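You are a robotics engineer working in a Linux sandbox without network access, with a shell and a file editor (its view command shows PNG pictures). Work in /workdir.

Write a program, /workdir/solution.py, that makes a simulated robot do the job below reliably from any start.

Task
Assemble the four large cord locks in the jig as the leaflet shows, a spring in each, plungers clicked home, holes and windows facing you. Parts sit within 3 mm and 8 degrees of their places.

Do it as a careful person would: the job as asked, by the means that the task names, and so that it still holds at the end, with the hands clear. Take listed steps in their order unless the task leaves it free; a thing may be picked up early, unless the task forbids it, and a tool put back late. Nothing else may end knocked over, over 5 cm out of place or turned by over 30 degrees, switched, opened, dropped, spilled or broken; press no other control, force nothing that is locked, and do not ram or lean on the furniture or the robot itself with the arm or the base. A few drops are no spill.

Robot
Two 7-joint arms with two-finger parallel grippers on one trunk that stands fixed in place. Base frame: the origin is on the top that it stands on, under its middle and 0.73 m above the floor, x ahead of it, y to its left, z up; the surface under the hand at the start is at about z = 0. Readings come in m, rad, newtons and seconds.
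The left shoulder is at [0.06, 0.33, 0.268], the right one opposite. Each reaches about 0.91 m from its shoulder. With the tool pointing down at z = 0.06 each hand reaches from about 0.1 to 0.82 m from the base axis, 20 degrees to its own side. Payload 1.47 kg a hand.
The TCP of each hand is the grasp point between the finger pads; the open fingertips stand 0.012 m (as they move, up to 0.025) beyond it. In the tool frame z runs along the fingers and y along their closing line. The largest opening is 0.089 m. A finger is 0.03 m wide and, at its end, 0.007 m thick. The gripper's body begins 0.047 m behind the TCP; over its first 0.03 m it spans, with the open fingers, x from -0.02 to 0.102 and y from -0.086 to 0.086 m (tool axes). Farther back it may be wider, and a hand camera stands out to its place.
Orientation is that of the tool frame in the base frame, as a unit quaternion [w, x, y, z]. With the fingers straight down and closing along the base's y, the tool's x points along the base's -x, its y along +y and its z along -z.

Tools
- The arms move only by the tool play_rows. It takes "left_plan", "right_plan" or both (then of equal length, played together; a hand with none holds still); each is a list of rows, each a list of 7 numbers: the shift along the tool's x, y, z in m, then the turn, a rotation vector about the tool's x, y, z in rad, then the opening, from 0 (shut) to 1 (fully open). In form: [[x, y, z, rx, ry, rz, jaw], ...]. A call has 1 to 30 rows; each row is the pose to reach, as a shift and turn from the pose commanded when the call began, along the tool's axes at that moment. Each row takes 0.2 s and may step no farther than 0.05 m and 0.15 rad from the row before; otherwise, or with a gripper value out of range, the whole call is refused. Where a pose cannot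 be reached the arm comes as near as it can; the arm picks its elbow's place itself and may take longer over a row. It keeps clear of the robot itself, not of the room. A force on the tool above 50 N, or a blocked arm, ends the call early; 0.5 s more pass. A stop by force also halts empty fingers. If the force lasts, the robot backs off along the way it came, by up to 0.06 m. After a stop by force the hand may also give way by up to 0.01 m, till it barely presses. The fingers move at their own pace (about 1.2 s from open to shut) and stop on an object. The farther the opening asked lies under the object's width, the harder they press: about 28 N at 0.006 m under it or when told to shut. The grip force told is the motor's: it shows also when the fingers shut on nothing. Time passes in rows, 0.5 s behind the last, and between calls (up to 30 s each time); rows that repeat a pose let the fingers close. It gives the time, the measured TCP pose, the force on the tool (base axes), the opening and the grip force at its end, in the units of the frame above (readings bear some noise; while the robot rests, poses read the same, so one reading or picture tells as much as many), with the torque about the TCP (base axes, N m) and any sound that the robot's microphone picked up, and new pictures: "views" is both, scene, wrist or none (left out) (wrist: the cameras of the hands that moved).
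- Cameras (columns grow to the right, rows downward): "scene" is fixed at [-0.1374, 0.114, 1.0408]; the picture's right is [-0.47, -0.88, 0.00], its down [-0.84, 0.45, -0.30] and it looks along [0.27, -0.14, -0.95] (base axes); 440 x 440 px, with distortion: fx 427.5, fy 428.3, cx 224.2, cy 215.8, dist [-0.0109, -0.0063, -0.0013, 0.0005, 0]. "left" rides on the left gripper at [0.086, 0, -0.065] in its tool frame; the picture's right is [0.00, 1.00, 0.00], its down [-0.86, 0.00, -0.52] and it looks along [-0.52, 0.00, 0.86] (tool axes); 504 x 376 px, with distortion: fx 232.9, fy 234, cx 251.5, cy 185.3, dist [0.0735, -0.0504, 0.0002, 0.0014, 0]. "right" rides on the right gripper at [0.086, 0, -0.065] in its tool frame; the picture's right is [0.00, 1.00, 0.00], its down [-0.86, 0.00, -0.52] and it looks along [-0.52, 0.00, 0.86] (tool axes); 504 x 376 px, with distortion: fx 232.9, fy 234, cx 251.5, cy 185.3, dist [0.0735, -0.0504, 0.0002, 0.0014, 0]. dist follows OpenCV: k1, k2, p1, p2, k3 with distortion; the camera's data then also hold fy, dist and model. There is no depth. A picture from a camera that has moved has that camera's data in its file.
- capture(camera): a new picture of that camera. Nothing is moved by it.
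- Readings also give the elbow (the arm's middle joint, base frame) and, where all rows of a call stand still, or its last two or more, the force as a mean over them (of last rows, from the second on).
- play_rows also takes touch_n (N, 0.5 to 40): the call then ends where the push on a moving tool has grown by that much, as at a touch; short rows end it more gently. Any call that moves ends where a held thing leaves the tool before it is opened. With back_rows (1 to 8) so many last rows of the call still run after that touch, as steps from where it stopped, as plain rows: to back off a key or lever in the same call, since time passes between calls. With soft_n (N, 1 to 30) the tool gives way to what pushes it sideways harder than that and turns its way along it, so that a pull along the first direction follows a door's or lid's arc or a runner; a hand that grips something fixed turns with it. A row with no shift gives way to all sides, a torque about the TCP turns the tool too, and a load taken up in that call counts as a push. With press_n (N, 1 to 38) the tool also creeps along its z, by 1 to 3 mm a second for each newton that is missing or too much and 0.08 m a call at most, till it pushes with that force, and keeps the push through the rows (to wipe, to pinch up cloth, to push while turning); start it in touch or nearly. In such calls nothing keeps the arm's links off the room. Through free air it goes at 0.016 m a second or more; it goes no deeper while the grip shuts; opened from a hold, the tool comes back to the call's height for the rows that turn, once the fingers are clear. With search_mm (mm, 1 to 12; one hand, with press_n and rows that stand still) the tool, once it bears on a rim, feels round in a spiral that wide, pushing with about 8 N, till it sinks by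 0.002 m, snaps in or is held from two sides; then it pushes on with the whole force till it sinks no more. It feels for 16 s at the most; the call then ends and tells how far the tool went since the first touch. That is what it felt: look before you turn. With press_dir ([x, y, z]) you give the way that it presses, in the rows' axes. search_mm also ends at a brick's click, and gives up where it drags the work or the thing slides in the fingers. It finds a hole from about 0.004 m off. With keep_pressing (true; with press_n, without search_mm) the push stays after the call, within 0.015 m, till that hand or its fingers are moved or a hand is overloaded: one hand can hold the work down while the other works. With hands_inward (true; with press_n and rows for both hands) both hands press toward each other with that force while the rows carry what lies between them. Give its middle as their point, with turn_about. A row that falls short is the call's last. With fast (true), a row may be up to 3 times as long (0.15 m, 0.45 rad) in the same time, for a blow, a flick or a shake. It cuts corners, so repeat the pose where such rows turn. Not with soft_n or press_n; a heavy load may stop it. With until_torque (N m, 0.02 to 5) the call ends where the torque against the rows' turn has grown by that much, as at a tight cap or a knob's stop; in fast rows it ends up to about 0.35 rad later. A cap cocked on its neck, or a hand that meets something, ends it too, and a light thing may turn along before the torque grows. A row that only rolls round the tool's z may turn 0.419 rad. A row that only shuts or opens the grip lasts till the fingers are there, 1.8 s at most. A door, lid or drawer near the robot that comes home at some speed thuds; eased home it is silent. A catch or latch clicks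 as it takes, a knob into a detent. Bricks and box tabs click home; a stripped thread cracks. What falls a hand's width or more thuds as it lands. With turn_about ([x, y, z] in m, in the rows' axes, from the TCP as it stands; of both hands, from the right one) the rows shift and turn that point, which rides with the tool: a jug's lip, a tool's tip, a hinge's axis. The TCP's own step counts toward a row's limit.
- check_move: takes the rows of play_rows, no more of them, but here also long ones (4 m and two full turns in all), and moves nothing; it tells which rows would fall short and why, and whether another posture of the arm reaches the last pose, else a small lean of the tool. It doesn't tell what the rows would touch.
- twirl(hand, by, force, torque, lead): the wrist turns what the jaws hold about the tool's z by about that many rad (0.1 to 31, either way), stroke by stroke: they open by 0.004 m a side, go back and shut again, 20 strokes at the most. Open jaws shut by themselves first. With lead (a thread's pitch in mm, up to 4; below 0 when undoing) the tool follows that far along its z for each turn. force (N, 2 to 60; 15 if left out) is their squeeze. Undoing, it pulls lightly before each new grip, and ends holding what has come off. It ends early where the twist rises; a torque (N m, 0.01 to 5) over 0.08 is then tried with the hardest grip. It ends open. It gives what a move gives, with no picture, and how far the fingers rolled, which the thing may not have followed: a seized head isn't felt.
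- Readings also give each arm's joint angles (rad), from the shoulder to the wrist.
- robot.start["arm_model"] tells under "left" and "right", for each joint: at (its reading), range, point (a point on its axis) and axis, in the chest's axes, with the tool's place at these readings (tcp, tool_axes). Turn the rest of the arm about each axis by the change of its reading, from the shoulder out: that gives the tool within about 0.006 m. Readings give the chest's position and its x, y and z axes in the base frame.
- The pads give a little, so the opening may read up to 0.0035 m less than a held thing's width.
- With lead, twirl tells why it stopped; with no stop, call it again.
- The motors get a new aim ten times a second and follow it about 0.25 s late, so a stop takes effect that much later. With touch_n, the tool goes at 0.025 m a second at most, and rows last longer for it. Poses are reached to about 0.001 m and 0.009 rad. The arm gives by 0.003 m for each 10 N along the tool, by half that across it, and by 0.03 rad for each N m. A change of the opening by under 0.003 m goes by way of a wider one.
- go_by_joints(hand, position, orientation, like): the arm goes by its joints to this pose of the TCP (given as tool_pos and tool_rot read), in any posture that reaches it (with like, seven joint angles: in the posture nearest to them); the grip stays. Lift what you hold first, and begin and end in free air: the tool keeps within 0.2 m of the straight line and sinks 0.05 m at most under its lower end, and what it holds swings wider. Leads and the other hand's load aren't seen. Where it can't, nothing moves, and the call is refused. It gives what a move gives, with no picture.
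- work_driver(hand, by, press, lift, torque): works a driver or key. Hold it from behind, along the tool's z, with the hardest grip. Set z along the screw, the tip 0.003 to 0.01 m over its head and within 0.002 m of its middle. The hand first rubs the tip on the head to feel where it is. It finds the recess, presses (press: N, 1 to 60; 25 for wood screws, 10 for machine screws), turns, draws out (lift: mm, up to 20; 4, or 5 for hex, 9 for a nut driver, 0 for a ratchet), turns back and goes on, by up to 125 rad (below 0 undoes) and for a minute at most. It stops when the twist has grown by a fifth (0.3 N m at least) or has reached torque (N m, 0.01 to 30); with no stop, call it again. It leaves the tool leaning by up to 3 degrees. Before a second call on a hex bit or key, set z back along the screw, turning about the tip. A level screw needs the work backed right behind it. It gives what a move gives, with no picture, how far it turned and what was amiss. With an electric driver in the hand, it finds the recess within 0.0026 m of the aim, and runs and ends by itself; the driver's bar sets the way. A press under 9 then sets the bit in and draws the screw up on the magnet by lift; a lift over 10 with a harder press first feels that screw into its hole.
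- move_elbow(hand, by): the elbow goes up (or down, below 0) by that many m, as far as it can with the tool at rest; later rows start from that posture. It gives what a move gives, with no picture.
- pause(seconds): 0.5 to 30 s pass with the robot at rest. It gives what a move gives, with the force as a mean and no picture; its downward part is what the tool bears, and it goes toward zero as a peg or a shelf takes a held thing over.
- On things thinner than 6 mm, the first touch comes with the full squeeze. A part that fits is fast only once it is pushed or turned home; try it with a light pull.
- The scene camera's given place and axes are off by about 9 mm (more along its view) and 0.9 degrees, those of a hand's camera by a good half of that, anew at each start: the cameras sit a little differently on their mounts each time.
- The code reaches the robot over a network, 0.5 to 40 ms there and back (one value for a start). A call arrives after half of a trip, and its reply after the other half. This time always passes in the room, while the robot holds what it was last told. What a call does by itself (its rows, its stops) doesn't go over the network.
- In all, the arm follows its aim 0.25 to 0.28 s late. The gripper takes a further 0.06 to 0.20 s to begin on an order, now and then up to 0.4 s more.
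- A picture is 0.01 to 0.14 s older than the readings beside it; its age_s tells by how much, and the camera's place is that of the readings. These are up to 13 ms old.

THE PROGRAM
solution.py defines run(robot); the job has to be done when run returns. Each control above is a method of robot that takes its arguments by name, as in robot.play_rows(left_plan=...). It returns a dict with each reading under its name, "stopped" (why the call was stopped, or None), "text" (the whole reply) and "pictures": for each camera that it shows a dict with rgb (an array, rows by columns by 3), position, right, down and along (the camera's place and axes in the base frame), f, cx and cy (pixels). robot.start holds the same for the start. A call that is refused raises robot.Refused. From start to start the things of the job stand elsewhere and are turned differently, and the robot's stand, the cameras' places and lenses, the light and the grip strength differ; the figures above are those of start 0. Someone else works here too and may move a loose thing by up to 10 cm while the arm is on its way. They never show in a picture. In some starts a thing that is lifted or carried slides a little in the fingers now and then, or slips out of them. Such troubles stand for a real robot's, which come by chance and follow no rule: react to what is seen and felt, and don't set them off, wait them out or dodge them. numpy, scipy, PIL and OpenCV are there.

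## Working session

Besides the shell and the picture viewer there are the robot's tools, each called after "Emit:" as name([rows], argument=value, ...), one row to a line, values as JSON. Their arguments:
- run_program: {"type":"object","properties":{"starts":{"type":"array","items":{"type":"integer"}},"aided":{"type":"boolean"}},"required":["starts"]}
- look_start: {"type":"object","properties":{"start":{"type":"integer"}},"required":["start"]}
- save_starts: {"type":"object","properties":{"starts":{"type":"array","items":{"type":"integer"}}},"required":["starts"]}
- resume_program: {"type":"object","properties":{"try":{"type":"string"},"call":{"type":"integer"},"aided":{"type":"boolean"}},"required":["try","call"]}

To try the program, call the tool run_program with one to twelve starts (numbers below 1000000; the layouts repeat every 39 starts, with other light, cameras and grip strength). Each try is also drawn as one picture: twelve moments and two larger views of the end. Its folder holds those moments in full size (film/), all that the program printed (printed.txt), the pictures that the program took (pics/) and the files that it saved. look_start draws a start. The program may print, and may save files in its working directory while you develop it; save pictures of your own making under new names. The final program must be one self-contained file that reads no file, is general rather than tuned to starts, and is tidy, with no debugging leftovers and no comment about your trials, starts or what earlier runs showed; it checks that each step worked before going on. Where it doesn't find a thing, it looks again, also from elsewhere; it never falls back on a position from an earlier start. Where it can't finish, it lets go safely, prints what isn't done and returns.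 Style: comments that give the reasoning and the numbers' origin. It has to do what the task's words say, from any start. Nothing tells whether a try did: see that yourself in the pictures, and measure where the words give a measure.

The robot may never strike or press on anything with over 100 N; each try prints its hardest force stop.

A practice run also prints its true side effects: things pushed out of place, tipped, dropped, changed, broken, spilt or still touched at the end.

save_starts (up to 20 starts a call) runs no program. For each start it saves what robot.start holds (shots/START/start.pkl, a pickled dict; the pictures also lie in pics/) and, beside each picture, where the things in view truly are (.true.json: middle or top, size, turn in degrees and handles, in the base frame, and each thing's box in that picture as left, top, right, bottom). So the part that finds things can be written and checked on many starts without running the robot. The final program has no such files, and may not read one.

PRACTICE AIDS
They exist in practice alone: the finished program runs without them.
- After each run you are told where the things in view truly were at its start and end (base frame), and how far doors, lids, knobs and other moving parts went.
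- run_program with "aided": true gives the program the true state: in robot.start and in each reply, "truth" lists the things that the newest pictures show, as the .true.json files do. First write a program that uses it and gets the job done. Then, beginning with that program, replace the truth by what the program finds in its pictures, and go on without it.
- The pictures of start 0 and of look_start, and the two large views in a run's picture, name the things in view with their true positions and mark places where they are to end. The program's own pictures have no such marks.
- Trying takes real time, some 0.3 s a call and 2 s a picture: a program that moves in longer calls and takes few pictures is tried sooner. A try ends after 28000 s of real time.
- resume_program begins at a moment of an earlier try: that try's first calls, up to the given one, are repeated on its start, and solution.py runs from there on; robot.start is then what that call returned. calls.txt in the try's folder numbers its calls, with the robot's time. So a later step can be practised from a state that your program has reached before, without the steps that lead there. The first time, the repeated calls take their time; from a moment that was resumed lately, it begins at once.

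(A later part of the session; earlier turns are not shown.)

Emit:
run_program(starts=[0], aided=true)

```text
start 0: the program ran to its end; ended at 2457 s after 1851 calls; force stops 0; side effects: none; picture: runs/009_start0/film.png
truly, at the start (base frame, m): large lock shell middle [0.104, 0.074, 0.011], turned 163.0 degrees; large lock shell middle [0.387, 0.218, 0.011], turned 64.0 degrees; large lock shell middle [0.123, 0.195, 0.011], turned 102.0 degrees; large lock shell middle [0.215, 0.179, 0.011], turned -106.0 degrees; lock spring middle [0.212, -0.13, 0.007], turned 121.0 degrees; large lock plunger middle [0.351, -0.046, 0.01], turned 6.0 degrees; large lock plunger middle [0.128, -0.235, 0.01], turned -15.0 degrees; large lock plunger middle [0.222, 0.06, 0.01], turned -4.0 degrees; large lock plunger middle [0.467, -0.182, 0.01], turned 71.0 degrees; stock carton middle [0.585, 0.353, 0.147], turned -85.0 degrees; stock carton middle [0.585, 0.347, 0.105], turned -89.0 degrees; stock carton middle [0.585, 0.353, 0.063], turned -93.0 degrees; cord lock leaflet middle [0.55, 0.067, 0.133], turned -88.0 degrees; spring block middle [0.36, 0.07, 0.006], turned -90.0 degrees; stock carton middle [0.585, 0.347, 0.021], turned -88.0 degrees; cord spool middle [0.575, -0.2, 0.038], turned -160.0 degrees
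truly, at the end (base frame, m): large lock shell middle [0.265, 0.046, 0.026], turned 90.0 degrees; lock spring middle [0.202, 0.089, 0.007], turned -134.0 degrees; large lock shell middle [0.265, 0.095, 0.026], turned 87.0 degrees; large lock shell middle [0.123, 0.195, 0.011], turned 102.0 degrees; lock spring middle [0.104, -0.065, 0.007], turned 31.0 degrees; large lock shell middle [0.265, 0.146, 0.026], turned -90.0 degrees; large lock plunger middle [0.128, -0.235, 0.01], turned -15.0 degrees; large lock plunger middle [0.222, 0.06, 0.01], turned -4.0 degrees; large lock plunger middle [0.467, -0.182, 0.01], turned 71.0 degrees; spring block middle [0.36, 0.07, 0.006], turned -90.0 degrees; green buckle body middle [0.213, -0.317, 0.006], turned -95.0 degrees; yellow buckle body middle [0.294, -0.32, 0.006], turned -104.0 degrees; black buckle body middle [0.294, -0.392, 0.007], turned -82.0 degrees; buckle leaflet middle [0.554, -0.63, 0.133], turned -90.0 degrees; cord lock leaflet middle [0.55, 0.067, 0.133], turned -88.0 degrees; red buckle body middle [0.203, -0.392, 0.006], turned -80.0 degrees
ED ["row 16, 17, 18, 19, 20 (row 16: the arm would meet the robot's body; short by 0.004 m and 0.035 rad; another posture of the arm reaches the last pose)"]
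1838 [3085+1.4] seat_shell/fetch/find/look_somewhere_new/travel/move/can_follow left REFUSED ['row 16, 17, 18, 19, 20, 21, 22, 23, 24, 25, 26, 27, 28, 29, 30 (row 16: joint 2, 7 at its end (1 is at the shoulder); short by 0.016 m and 2.409 rad; ']
1839 [3086+1.5] seat_shell/fetch/find/look_somewhere_new/travel/move/can_follow left REFUSED ["row 14, 15, 16, 17, 18, 19, 20, 21, 22, 23, 24, 25, 26, 27, 28, 29, 30 (row 14: the arm would meet the robot's body; short by 0.013 m and 2.635 rad; a"]
1840 [3088+1.6] seat_shell/fetch/find/look_somewhere_new/travel/move/can_follow right REFUSED ['row 19, 20, 21, 22, 23, 24, 25, 26, 27, 28, 29, 30 (row 19: joint 2, 7 at its end (1 is at the shoulder); short by 0.007 m and 0.89 rad; another postu']
1841 [3090+1.7] seat_shell/fetch/find/look_somewhere_new/travel/move/can_follow right REFUSED ["row 22, 23, 24, 25, 26, 27, 28, 29, 30 (row 22: the arm would meet the robot's body; short by 0.007 m and 1.955 rad; another posture of the arm reache"]
1843 [3092+2.2] seat_shell/fetch/find/look_somewhere_new/travel/move t2450 l 15 [305.1 311.5  89.8] [-74.2   0.2] o 0.0887 F [-0.6, -0.4, -0.2] 
1844 [3095+1.5] seat_shell/fetch/find/look_somewhere_new/look/look t2450 l 1 [305.2 311.5  89.8] [-74.2   0.2] o 0.0887 F [-0.7, 0.2, -0.6] 
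     #373  
1845 [3096+0.4] seat_shell/fetch/find/look_somewhere_new/travel/move/can_follow left REFUSED ["row 6, 7, 8, 9, 10, 11, 12 (row 6: the arm would meet the robot's body; short by 0.031 m and 0.052 rad; another posture of the arm reaches the last po"]
1847 [3097+2.6] seat_shell/fetch/find/look_somewhere_new/travel/move t2455 l 20 [145.7 100.1  90.3] [175.1   0. ] o 0.0887 F [-0.3, 0.9, 0.9] 
1848 [3099+1.4] seat_shell/fetch/find/look_somewhere_new/look/look t2456 l 1 [145.7 100.1  90.3] [175.1  -0. ] o 0.0887 F [0.5, 0.1, -0.3] 
     #374  
     spot steel spring [0.202 0.089 0.007]
     spot black plunger [0.222 0.06  0.01 ]
1849 [3101+0.3] seat_shell/fetch/find/look_somewhere_new/travel/move/can_follow left REFUSED ["row 4 (row 4: the arm would meet the robot's body; short by 0.039 m and 0.035 rad; another posture of the arm reaches the last pose)"]
1851 [3101+0.9] seat_shell/fetch/find/look_somewhere_new/travel/move t2457 l 13 [177.1   8.   90.3] [-170.7    0.2] o 0.0887 F [-0.4, 0.0, 0.7] 
setback: the left arm was stopped on its way
```

```bash
cd /workdir; cut -c1-250 runs/009_start0/printed.txt | head -175
```

```text
2 [0+3.7] locate_jig/travel/park/move t5 r 21 [ 286.  -557.3  328.8] [-90.2  -0.1] o 0.0888 F [0.8, -0.4, 0.1] 
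3 [4+2.2] locate_jig/travel/move/can_follow left REFUSED ['row 14, 15, 16, 17, 18, 19, 20, 21, 22, 23, 24, 25, 26, 27, 28, 29, 30 (row 14: joint 2, 7 at its end (1 is at the shoulder); short by 0.002 m and 1.7']
4 [6+2.1] locate_jig/travel/move/can_follow left REFUSED ["row 21, 22, 23, 24, 25, 26, 27, 28, 29, 30 (row 21: the arm would meet the robot's body; short by 0.022 m and 2.81 rad; another posture of the arm rea"]
5 [9+2.8] locate_jig/travel/move/can_follow left REFUSED ['row 13, 14, 15, 16, 17, 18, 19, 20, 25, 26, 27, 28, 29, 30 (row 13: joint 7 at its end (1 is at the shoulder); short by 0.002 m and 1.763 rad; another']
6 [11+2.6] locate_jig/travel/move/can_follow left REFUSED ["row 15, 16, 17, 18, 19, 20, 21, 22, 23, 24, 25, 26, 27, 28, 29, 30 (row 15: the arm would meet the robot's body; short by 0.002 m and 1.833 rad; anoth"]
7 [14+2.2] locate_jig/travel/move/can_follow left REFUSED ['row 13, 14, 15, 16, 17, 18, 19, 26, 27, 28, 29, 30 (row 13: joint 2, 7 at its end (1 is at the shoulder); short by 0.001 m and 1.606 rad; another post']
9 [17+3.2] locate_jig/travel/move t9 l 15 [378.  173.8 170.7] [-110.9   -0.3] o 0.0198 F [0.0, -1.2, 0.2] 
10 [20+3.0] locate_jig/travel/move t12 l 14 [245.7  71.5 109.4] [-179.8    0. ] o 0.0198 F [-0.1, -0.8, 0.3] 
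11 [23+2.2] locate_jig/look t13 l 1 [245.7  71.5 109.5] [-179.8    0. ] o 0.0198 F [0.5, -0.3, 0.9] 
     #0  
13 [25+3.2] locate_jig/travel/move t17 l 17 [265.2  51.1 109.9] [-89.8  -0. ] o 0.0882 F [-0.3, 0.2, -0.1] 
14 [29+1.8] locate_jig/look t18 l 1 [265.1  51.1 110. ] [-89.8  -0. ] o 0.0882 F [-0.6, -0.8, -0.4] 
     #1  
     spot black shell [0.215 0.179 0.011]
     spot black plunger [0.222 0.06  0.01 ]
     spot black shell [0.104 0.074 0.011]
     spot steel spring [0.202 0.089 0.007]
     spot black plunger [0.222 0.06  0.01 ]
15 [31+1.0] seat_shell/fetch/inspect/travel/move/can_follow left REFUSED ["row 5, 6, 7, 8, 9, 10, 11, 12, 13, 14, 15, 16 (row 5: the arm would meet the robot's body; short by 0.025 m and 0.122 rad; another posture of the arm "]
17 [32+3.6] seat_shell/fetch/inspect/travel/move t23 l 17 [198.6 149.7  54.5] [-120.1   38.1] o 0.0768 F [0.7, -0.2, 0.1] 
18 [36+2.1] seat_shell/fetch/inspect/measure/look/look t23 l 1 [198.7 149.7  54.5] [-120.1   38.1] o 0.0768 F [-0.5, -0.3, -0.2] 
     #2 shell [0.215, 0.179, 0.011] y-106 t0 
     spot steel spring [0.202 0.089 0.007]
     spot black shell [0.123 0.195 0.011]
     spot beige shell [0.215 0.179 0.011]
19 [38+0.6] seat_shell/fetch/inspect/travel/move/can_follow left REFUSED ["row 22, 23, 24, 25, 26, 27 (row 22: the arm would meet the robot's body; short by 0.008 m and 0.052 rad; another posture of the arm reaches the last p"]
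21 [39+2.6] seat_shell/fetch/inspect/travel/move t26 l 12 [201.  177.6  78. ] [-166.3   37.9] o 0.0768 F [0.7, 0.9, -0.8] 
22 [42+2.6] seat_shell/fetch/inspect/travel/move t29 l 12 [180.2 179.6  54.4] [179.1  37.9] o 0.0768 F [0.1, -0.1, 0.1] 
23 [44+2.8] seat_shell/fetch/inspect/measure/look/look t30 l 1 [180.4 179.6  54.5] [179.1  37.9] o 0.0768 F [0.3, 0.0, -0.3] 
     #3 shell [0.215, 0.179, 0.011] y-106 t0 
     spot steel spring [0.202 0.089 0.007]
     spot beige shell [0.215 0.179 0.011]
25 [48+4.2] seat_shell/fetch/pick/travel/move t35 l 21 [215.2 179.2  54.7] [164.1   0. ] o 0.0521 F [0.1, -1.2, -0.5] 
26 [52+2.2] seat_shell/fetch/pick/measure/look/look t36 l 1 [215.3 179.2  54.8] [164.1   0. ] o 0.0521 F [0.0, -0.5, 0.7] 
     #4 shell [0.215, 0.179, 0.011] y-106 t0 
     spot steel spring [0.202 0.089 0.007]
27 [54+1.1] seat_shell/fetch/pick/close_on/set_jaw t37 l 1 [215.3 179.2  54.7] [164.1   0. ] o 0.0355 F [-0.1, 0.5, 0.8] 
28 [55+1.8] seat_shell/fetch/pick/close_on/straight t39 l 6 [216.2 179.3  29.9] [164.1   0. ] o 0.0355 F [0.5, -0.4, -0.7] 
29 [57+1.7] seat_shell/fetch/pick/close_on/set_jaw t40 l 1 [216.1 179.3  30. ] [164.1   0. ] o 0.0269 F [-0.8, 0.1, -0.5] 
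30 [59+3.4] seat_shell/fetch/pick/lift/straight t42 l 7 [215.3 180.1  85.9] [164.1   0. ] o 0.0269 F [-0.1, 0.5, -0.1] 
32 [63+4.9] seat_shell/bring_over/travel/move t46 l 14 [265.9 147.4  60.4] [179.9  -0.2] o 0.0269 F [-0.3, -0.4, 0.7] 
33 [67+2.6] seat_shell/bring_over/look/look t46 l 1 [266.  147.3  60.5] [179.9  -0.2] o 0.0269 F [-0.3, 0.9, 0.5] 
     #5 shell [0.265, 0.147, 0.042] y-90 t0 tool[-1.1 -0.5 18.7] held[-0.9 -0.  18.9]
     yaw in hand 0.0 -> 0.1
34 [70+2.4] seat_shell/bring_over/straight t48 l 6 [265.5 146.3  59.6] [179.9  -0.2] o 0.0269 F [1.2, 0.7, -1.6] 
35 [72+2.4] seat_shell/bring_over/settle/straight t50 l 6 [267.  147.   59.4] [179.9  -0.2] o 0.0269 F [0.4, 0.0, -0.7] 
36 [75+2.4] seat_shell/bring_over/settle/straight t52 l 6 [265.1 145.6  60.2] [179.9  -0.2] o 0.0269 F [-0.3, -0.2, 0.4] 
37 [77+3.0] seat_shell/bring_over/settle/straight t53 l 6 [265.9 144.9  60.2] [179.9  -0.2] o 0.0269 F [0.2, 0.7, 0.4] 
38 [80+2.5] seat_shell/bring_over/settle/straight t55 l 6 [265.8 146.3  59. ] [179.9  -0.2] o 0.0269 F [0.2, 0.9, 0.6] 
39 [83+2.4] seat_shell/bring_over/settle/straight t57 l 6 [266.2 145.2  59.8] [179.9  -0.2] o 0.0269 F [0.4, 0.4, -0.6] 
40 [85+2.9] seat_shell/bring_over/settle/straight t59 l 6 [265.2 145.5  59.8] [179.9  -0.2] o 0.0269 F [0.3, -0.8, -0.6] 
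41 [88+2.6] seat_shell/straight t60 l 6 [265.4 146.1  49.1] [179.9  -0.2] o 0.0269 F [0.6, -0.2, 1.5] 
42 [91+1.4] seat_shell/let_go/set_jaw t62 l 1 [265.4 146.1  49. ] [179.9  -0.2] o 0.0354 F [-0.1, 0.5, 0.2] 
43 [92+1.6] seat_shell/lift/straight t63 l 6 [265.9 144.7  81.3] [179.9   0. ] o 0.0354 F [-0.6, 0.3, -0.3] 
44 [94+2.4] seat_shell/look_at_nest/straight t66 l 6 [265.3 143.7  80.1] [179.9   0. ] o 0.0524 F [-0.1, 0.5, 0.1] 
45 [96+0.8] seat_shell/look_at_nest/set_jaw t66 l 1 [265.2 143.7  80.1] [179.9   0.1] o 0.0524 F [-0.1, -0.7, -0.5] 
46 [97+1.8] seat_shell/look_at_nest/look/look t67 l 1 [265.2 143.7  80.1] [179.9   0.1] o 0.0524 F [-0.7, -0.5, 0.2] 
     #6 shell [0.265, 0.146, 0.026] y-90 t0 
48 [99+2.2] seat_shell/fetch/find/look_somewhere_new/travel/move t69 l 9 [157.1 189.4 140.2] [169.9   0.1] o 0.0888 F [0.2, -1.1, 0.4] 
49 [101+2.6] seat_shell/fetch/find/look_somewhere_new/look/look t70 l 1 [157.1 189.4 140.2] [169.9   0.1] o 0.0888 F [0.3, -0.5, -0.2] 
     #7  
     spot black shell [0.104 0.074 0.011]
     spot steel spring [0.202 0.089 0.007]
     spot black shell [0.123 0.195 0.011]
     spot black plunger [0.222 0.06  0.01 ]
51 [104+3.0] seat_shell/fetch/find/look_somewhere_new/travel/move t74 l 15 [ 182.3 -122.3  139.9] [-120.    -0.1] o 0.0888 F [0.0, -0.9, -0.5] 
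52 [107+2.0] seat_shell/fetch/find/look_somewhere_new/look/look t74 l 1 [ 182.3 -122.3  139.9] [-120.    -0.1] o 0.0888 F [-0.4, -0.3, -0.1] 
     #8  
     spot steel spring [ 0.104 -0.065  0.007]
     spot steel spring [ 0.212 -0.13   0.007]
54 [109+3.7] seat_shell/fetch/find/look_somewhere_new/travel/move t79 l 18 [370.7 258.7 140.1] [166.9  -0.2] o 0.0888 F [0.4, -0.1, -0.1] 
55 [113+2.0] seat_shell/fetch/find/look_somewhere_new/look/look t80 l 1 [370.7 258.6 140. ] [166.9  -0.2] o 0.0888 F [0.4, -0.2, 0.5] 
     #9  
     spot beige shell [0.387 0.218 0.011]
57 [115+3.2] seat_shell/fetch/inspect/travel/move t83 l 13 [359.3 235.   47.3] [150.1  -0. ] o 0.076 F [-0.3, -0.3, -0.6] 
58 [118+1.8] seat_shell/fetch/inspect/measure/look/look t84 l 1 [359.2 235.   47.4] [150.1  -0. ] o 0.076 F [-0.6, -0.5, 0.1] 
     #10 shell [0.387, 0.218, 0.011] y64 t0 
     spot beige shell [0.387 0.218 0.011]
60 [120+1.7] seat_shell/fetch/inspect/travel/move t86 l 7 [358.1 232.5  47.3] [154.2  -0. ] o 0.076 F [0.7, -0.3, -0.3] 
61 [122+2.2] seat_shell/fetch/inspect/measure/look/look t86 l 1 [358.1 232.5  47.3] [154.2  -0. ] o 0.076 F [0.1, -0.1, -0.2] 
     #11 shell [0.387, 0.218, 0.011] y64 t0 
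     spot beige shell [0.387 0.218 0.011]
63 [125+4.0] seat_shell/fetch/pick/travel/move t91 l 20 [386.1 218.5  52.1] [124.2   0.1] o 0.052 F [0.3, 0.2, -0.4] 
64 [129+2.5] seat_shell/fetch/pick/measure/look/look t92 l 1 [386.2 218.5  52.3] [124.2   0.1] o 0.052 F [-0.7, -0.1, 0.1] 
     #12 shell [0.387, 0.218, 0.011] y64 t0 
65 [131+1.1] seat_shell/fetch/pick/close_on/set_jaw t93 l 1 [386.2 218.5  52.2] [124.2   0.1] o 0.0347 F [0.1, 0.4, 0.0] 
66 [132+1.8] seat_shell/fetch/pick/close_on/straight t95 l 6 [386.8 218.6  29.4] [124.2   0.1] o 0.0347 F [0.4, 0.4, 0.3] 
67 [134+1.5] seat_shell/fetch/pick/close_on/set_jaw t96 l 1 [386.7 218.6  29.3] [124.2   0.1] o 0.027 F [0.5, 0.1, 0.2] 
68 [136+3.7] seat_shell/fetch/pick/lift/straight t98 l 7 [387.4 218.3  85.9] [124.2   0. ] o 0.027 F [0.2, 0.8, -0.5] 
70 [139+7.0] seat_shell/bring_over/travel/move t102 l 18 [265.6  96.3  59.4] [149.7  -0.1] o 0.027 F [-0.3, 0.0, -0.3] 
71 [146+2.7] seat_shell/bring_over/look/look t103 l 1 [265.7  96.3  59.5] [149.7  -0.1] o 0.027 F [-0.6, 0.3, -0.9] 
     #13 shell [0.266, 0.096, 0.043] y90 t0 tool[ 0.3 -0.8 16.8] held[-0.1 -0.  18.5]
     yaw in hand 30.0 -> 30.2
72 [149+2.7] seat_shell/bring_over/straight t105 l 6 [264.9  96.5  57.3] [149.7  -0.1] o 0.027 F [-0.3, 0.0, -1.2] 
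73 [152+2.5] seat_shell/bring_over/settle/straight t106 l 6 [264.9  96.6  58.3] [149.7  -0.1] o 0.027 F [-0.2, 0.0, 0.4] 
74 [154+2.7] seat_shell/bring_over/settle/straight t108 l 6 [264.6  96.2  57. ] [149.7  -0.1] o 0.027 F [-1.3, 0.1, 0.0] 
75 [157+3.0] seat_shell/bring_over/settle/straight t110 l 6 [265.8  95.7  57. ] [149.7  -0.1] o 0.027 F [0.6, -0.1, 0.5] 
76 [160+2.6] seat_shell/bring_over/settle/straight t112 l 6 [264.7  94.8  57.8] [149.7  -0.1] o 0.027 F [-0.3, -0.6, -0.8] 
77 [163+2.4] seat_shell/bring_over/settle/straight t113 l 6 [265.2  95.9  57.8] [149.7  -0.1] o 0.027 F [-0.6, 0.0, -0.9] 
78 [165+2.4] seat_shell/straight t115 l 6 [265.   96.1  50. ] [149.7  -0.1] o 0.027 F [0.3, 0.5, -0.6] 
79 [167+1.7] seat_shell/let_go/set_jaw t116 l 1 [265.   96.1  49.9] [149.7  -0.1] o 0.035 F [-0.9, -0.1, -0.6] 
80 [169+1.5] seat_shell/lift/straight t118 l 6 [265.1  96.2  78.7] [149.7  -0.1] o 0.035 F [-0.3, 0.5, 0.3] 
81 [170+1.8] seat_shell/look_at_nest/straight t120 l 6 [265.   96.1  79.5] [149.7  -0.1] o 0.0521 F [-0.3, 0.5, -0.4] 
82 [172+0.7] seat_shell/look_at_nest/set_jaw t121 l 1 [265.   96.1  79.5] [149.7  -0.1] o 0.0521 F [-1.1, 0.0, 0.1] 
83 [173+1.8] seat_shell/look_at_nest/look/look t121 l 1 [265.   96.1  79.5] [149.7  -0.1] o 0.0521 F [0.2, 0.0, -0.5] 
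     #14 shell [0.265, 0.095, 0.026] y87 t0 
85 [175+3.3] seat_shell/fetch/inspect/travel/move t126 l 18 [71.7 66.4 54.8] [-165.   38.] o 0.0762 F [0.1, -0.1, 0.2] 
86 [178+1.7] seat_shell/fetch/inspect/measure/look/look t126 l 1 [71.9 66.4 54.8] [-165.   38.] o 0.0762 F [-0.8, -0.1, 0.2] 
     #15 shell [0.104, 0.074, 0.011] y163 t0 
     spot black shell [0.104 0.074 0.011]
87 [180+0.7] seat_shell/fetch/inspect/travel/move/can_follow left REFUSED ["row 10, 11, 12, 13, 14, 15, 16, 17, 18, 19, 20, 21, 22, 23 (row 10: the arm would meet the robot's body; short by 0.001 m and 0.07 rad; another postur"]
88 [181+0.6] seat_shell/fetch/inspect/travel/move/can_follow left REFUSED ["row 11, 12, 13, 14, 15, 16, 17, 18, 19, 20, 21, 22, 23, 24 (row 11: the arm would meet the robot's body; short by 0.002 m and 0.122 rad; another postu"]
90 [182+2.9] seat_shell/fetch/inspect/travel/move t130 l 13 [101.2  73.4  73.2] [-119.2    8.2] o 0.0762 F [-0.2, -0.4, 1.0] 
91 [185+2.7] seat_shell/fetch/inspect/travel/move t133 l 12 [104.   76.3  48.5] [-107.    0.] o 0.0762 F [0.7, 0.2, -0.5] 
92 [188+1.7] seat_shell/fetch/inspect/measure/look/look t134 l 1 [104.1  76.2  48.6] [-107.    0.] o 0.0762 F [-0.2, 0.6, -0.5] 
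     #16 shell [0.104, 0.074, 0.011] y163 t0 
     spot steel spring [0.202 0.089 0.007]
94 [190+1.2] seat_shell/fetch/pick/travel/move t136 l 7 [103.9  77.6  52.1] [-107.    0.] o 0.0522 F [0.0, 0.6, 0.1] 
95 [191+1.6] seat_shell/fetch/pick/measure/look/look t137 l 1 [103.9  77.7  52.1] [-107.    0.] o 0.0522 F [-0.1, -0.1, -0.1] 
     #17 shell [0.104, 0.074, 0.011] y163 t0 
     spot steel spring [0.202 0.089 0.007]
     spot beige plunger [0.222 0.06  0.01 ]
96 [192+0.8] seat_shell/fetch/pick/close_on/set_jaw t138 l 1 [104.4  78.4  52.4] [-107.    0.] o 0.0352 F [0.6, -0.1, 0.3] 
97 [193+2.0] seat_shell/fetch/pick/close_on/straight t140 l 6 [105.8  78.6  31.3] [-107.    0.] o 0.0352 F [-0.1, 0.6, 0.5] 
98 [195+1.1] seat_shell/fetch/pick/close_on/set_jaw t142 l 1 [105.8  78.6  31.4] [-107.    0.] o 0.027 F [0.5, 0.3, -0.6] 
99 [196+2.1] seat_shell/fetch/pick/lift/straight t144 l 7 [105.5  77.7  87.3] [-107.    0.] o 0.027 F [0.4, 0.7, 0.3] 
101 [199+6.0] seat_shell/bring_over/travel/move t148 l 20 [268.8  46.2  62.4] [179.9  -0. ] o 0.027 F [-0.7, 0.1, -1.2] 
102 [205+2.2] seat_shell/bring_over/look/look t149 l 1 [268.8  46.2  62.5] [179.9  -0. ] o 0.027 F [0.2, 0.1, 0.5] 
     #18 shell [0.264, 0.046, 0.042] y90 t0 tool[-4.6 -0.5 20.6] held[-4.2 -0.  20.9]
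     yaw in hand 0.0 -> 0.1
103 [207+2.0] seat_shell/bring_over/straight t151 l 6 [268.8  46.3  62.2] [179.9  -0. ] o 0.027 F [0.2, 0.5, -0.4] 
104 [209+2.4] seat_shell/bring_over/settle/straight t152 l 6 [269.7  46.   61. ] [179.9  -0. ] o 0.027 F [0.9, 0.1, -0.1] 
105 [211+3.1] seat_shell/straight t154 l 6 [269.2  46.1  49.1] [179.9  -0. ] o 0.027 F [0.1, 0.4, -0.2] {'stopped': 'stopped in row 6 (left hand): the force on the tool changed by as much as was asked; the c'}
106 [214+1.5] seat_shell/let_go/set_jaw t156 l 1 [269.9  45.6  49.1] [179.9  -0. ] o 0.035 F [-0.2, 0.3, 0.3] 
107 [216+1.8] seat_shell/lift/straight t157 l 6 [269.8  45.7  79.8] [179.9  -0. ] o 0.035 F [0.3, -0.1, -0.7] 
108 [218+1.6] seat_shell/look_at_nest/straight t158 l 1 [269.8  45.7  79.7] [179.9  -0. ] o 0.0521 F [0.2, -0.4, -0.4] 
109 [219+0.8] seat_shell/look_at_nest/set_jaw t159 l 1 [269.8  45.7  79.7] [179.9  -0. ] o 0.0521 F [-0.2, -0.1, -0.5] 
110 [220+1.8] seat_shell/look_at_nest/look/look t160 l 1 [269.8  45.7  79.7] [179.9  -0. ] o 0.0521 F [-0.3, -0.2, -0.6] 
     #19 shell [0.265, 0.046, 0.026] y90 t0 
112 [222+2.6] seat_shell/fetch/find/look_somewhere_new/travel/move t163 l 11 [ 391.8 -101.6  139.9] [172.8  -0.2] o 0.0887 F [0.2, -0.6, -0.5] 
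113 [225+1.9] seat_shell/fetch/find/look_somewhere_new/look/look t164 l 1 [ 391.8 -101.6  139.9] [172.8  -0.2] o 0.0887 F [0.1, 0.4, -0.3] 
     #20  
     spot black plunger [ 0.351 -0.046  0.01 ]
     spot beige plunger [ 0.467 -0.182  0.01 ]
114 [227+0.8] seat_shell/fetch/find/look_somewhere_new/travel/move/can_follow left REFUSED ['row 9, 10, 11, 12, 13, 14 (row 9: the arm would meet the other arm; short by 0.02 m and 0.07 rad; no clear posture reaches the last pose from here; it']
115 [227+0.8] seat_shell/fetch/find/look_somewhere_new/travel/move/can_follow left REFUSED ['row 10, 11, 12, 13, 14, 15 (row 10: the arm would meet the other arm; short by 0.012 m and 0.052 rad; no clear posture reaches the last pose from here']
117 [228+3.3] seat_shell/fetch/find/look_somewhere_new/travel/move t167 l 15 [250.4 267.1 140.2] [172.7   0.1] o 0.0887 F [0.4, 0.6, 0.1] 
118 [232+3.6] seat_shell/fetch/find/look_somewhere_new/travel/move t171 l 15 [224.1 375.2 141. ] [-119.6    0.1] o 0.0887 F [0.4, 0.4, -1.1] 
119 [235+2.0] seat_shell/fetch/find/look_somewhere_new/look/look t172 l 1 [224.1 375.1 141. ] [-119.6    0.1] o 0.0887 F [-0.1, 0.2, 0.0] 
     #21  
120 [237+1.1] seat_shell/fetch/find/look_somewhere_new/travel/move/can_follow left REFUSED ['row 23, 24, 25, 26, 27, 28 (row 23: the arm would meet the other arm; short by 0.013 m and 0.0 rad; no clear posture reaches the last pose from here; ']
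122 [239+3.3] seat_shell/fetch/find/look_somewhere_new/travel/move t175 l 15 [405.9  67.6 140. ] [-119.6    0.1] o 0.0887 F [-0.6, 0.2, 0.0] 
123 [242+3.0] seat_shell/fetch/find/look_somewhere_new/travel/move t179 l 15 [ 227.5 -267.   141.7] [-119.5    0.1] o 0.0887 F [0.4, -0.2, -0.5] 
124 [245+2.3] seat_shell/fetch/find/look_somewhere_new/look/look t180 l 1 [ 227.5 -266.9  141.7] [-119.5    0.1] o 0.0887 F [-0.1, -0.4, -0.9] 
     #22  
     spot beige plunger [ 0.128 -0.235  0.01 ]
126 [248+3.1] seat_shell/fetch/find/look_somewhere_new/travel/move t183 l 14 [115.9  93.1 140.6] [-121.9    0.1] o 0.0887 F [-0.6, -0.5, 0.9] 
127 [251+1.8] seat_shell/fetch/find/look_somewhere_new/look/look t184 l 1 [115.8  93.  140.6] [-121.9    0.1] o 0.0887 F [0.2, 0.2, 0.0] 
     #23  
     spot steel spring [0.202 0.089 0.007]
     spot steel spring [0.087 0.212 0.007]
     spot black shell [0.123 0.195 0.011]
     spot beige plunger [0.222 0.06  0.01 ]
129 [253+2.9] seat_shell/fetch/find/look_somewhere_new/travel/move t187 l 13 [339.7  51.7 139.6] [-179.8    0.1] o 0.0887 F [-0.1, -0.8, 0.1] 
130 [256+1.9] seat_shell/fetch/find/look_somewhere_new/look/look t188 l 1 [339.6  51.7 139.7] [-179.8    0.1] o 0.0887 F [-0.8, 0.2, -0.2] 
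     #24  
     spot black plunger [ 0.351 -0.046  0.01 ]
131 [258+0.9] seat_shell/fetch/find/look_somewhere_new/travel/move/can_follow left REFUSED ['row 10, 11, 12, 13, 14, 15 (row 10: the arm would meet the other arm; short by 0.004 m and 0.0 rad; no clear posture reaches the last pose from here; ']
132 [259+1.1] seat_shell/fetch/find/look_somewhere_new/travel/move/can_follow left REFUSED ['row 13, 14, 15, 16, 17, 18, 19, 20 (row 13: the arm would meet the other arm; short by 0.021 m and 0.017 rad; no clear posture reaches the last pose f']
134 [260+3.6] seat_shell/fetch/find/look_somewhere_new/travel/move t192 l 16 [ -24.7 -132.3  141.1] [-145.8   -0.3] o 0.0887 F [-0.1, -0.5, 0.0] 
135 [264+2.4] seat_shell/fetch/find/look_somewhere_new/look/look t192 l 1 [ -24.6 -132.3  141.1] [-145.8   -0.3] o 0.0887 F [0.1, 0.2, -1.1] 
     #25  
137 [266+3.8] seat_shell/fetch/find/look_somewhere_new/travel/move t196 l 15 [404.7 180.7 142.6] [-124.1    0.2] o 0.0887 F [-1.6, -0.5, -0.2] 
138 [270+3.2] seat_shell/fetch/find/look_somewhere_new/travel/move t199 l 14 [352.1 461.8 139.7] [-110.9    0.1] o 0.0887 F [0.3, -0.4, -0.4] 
139 [273+1.9] seat_shell/fetch/find/look_somewhere_new/look/look t200 l 1 [352.2 461.8 139.7] [-110.9    0.2] o 0.0887 F [-0.3, 0.2, -0.5] 
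```

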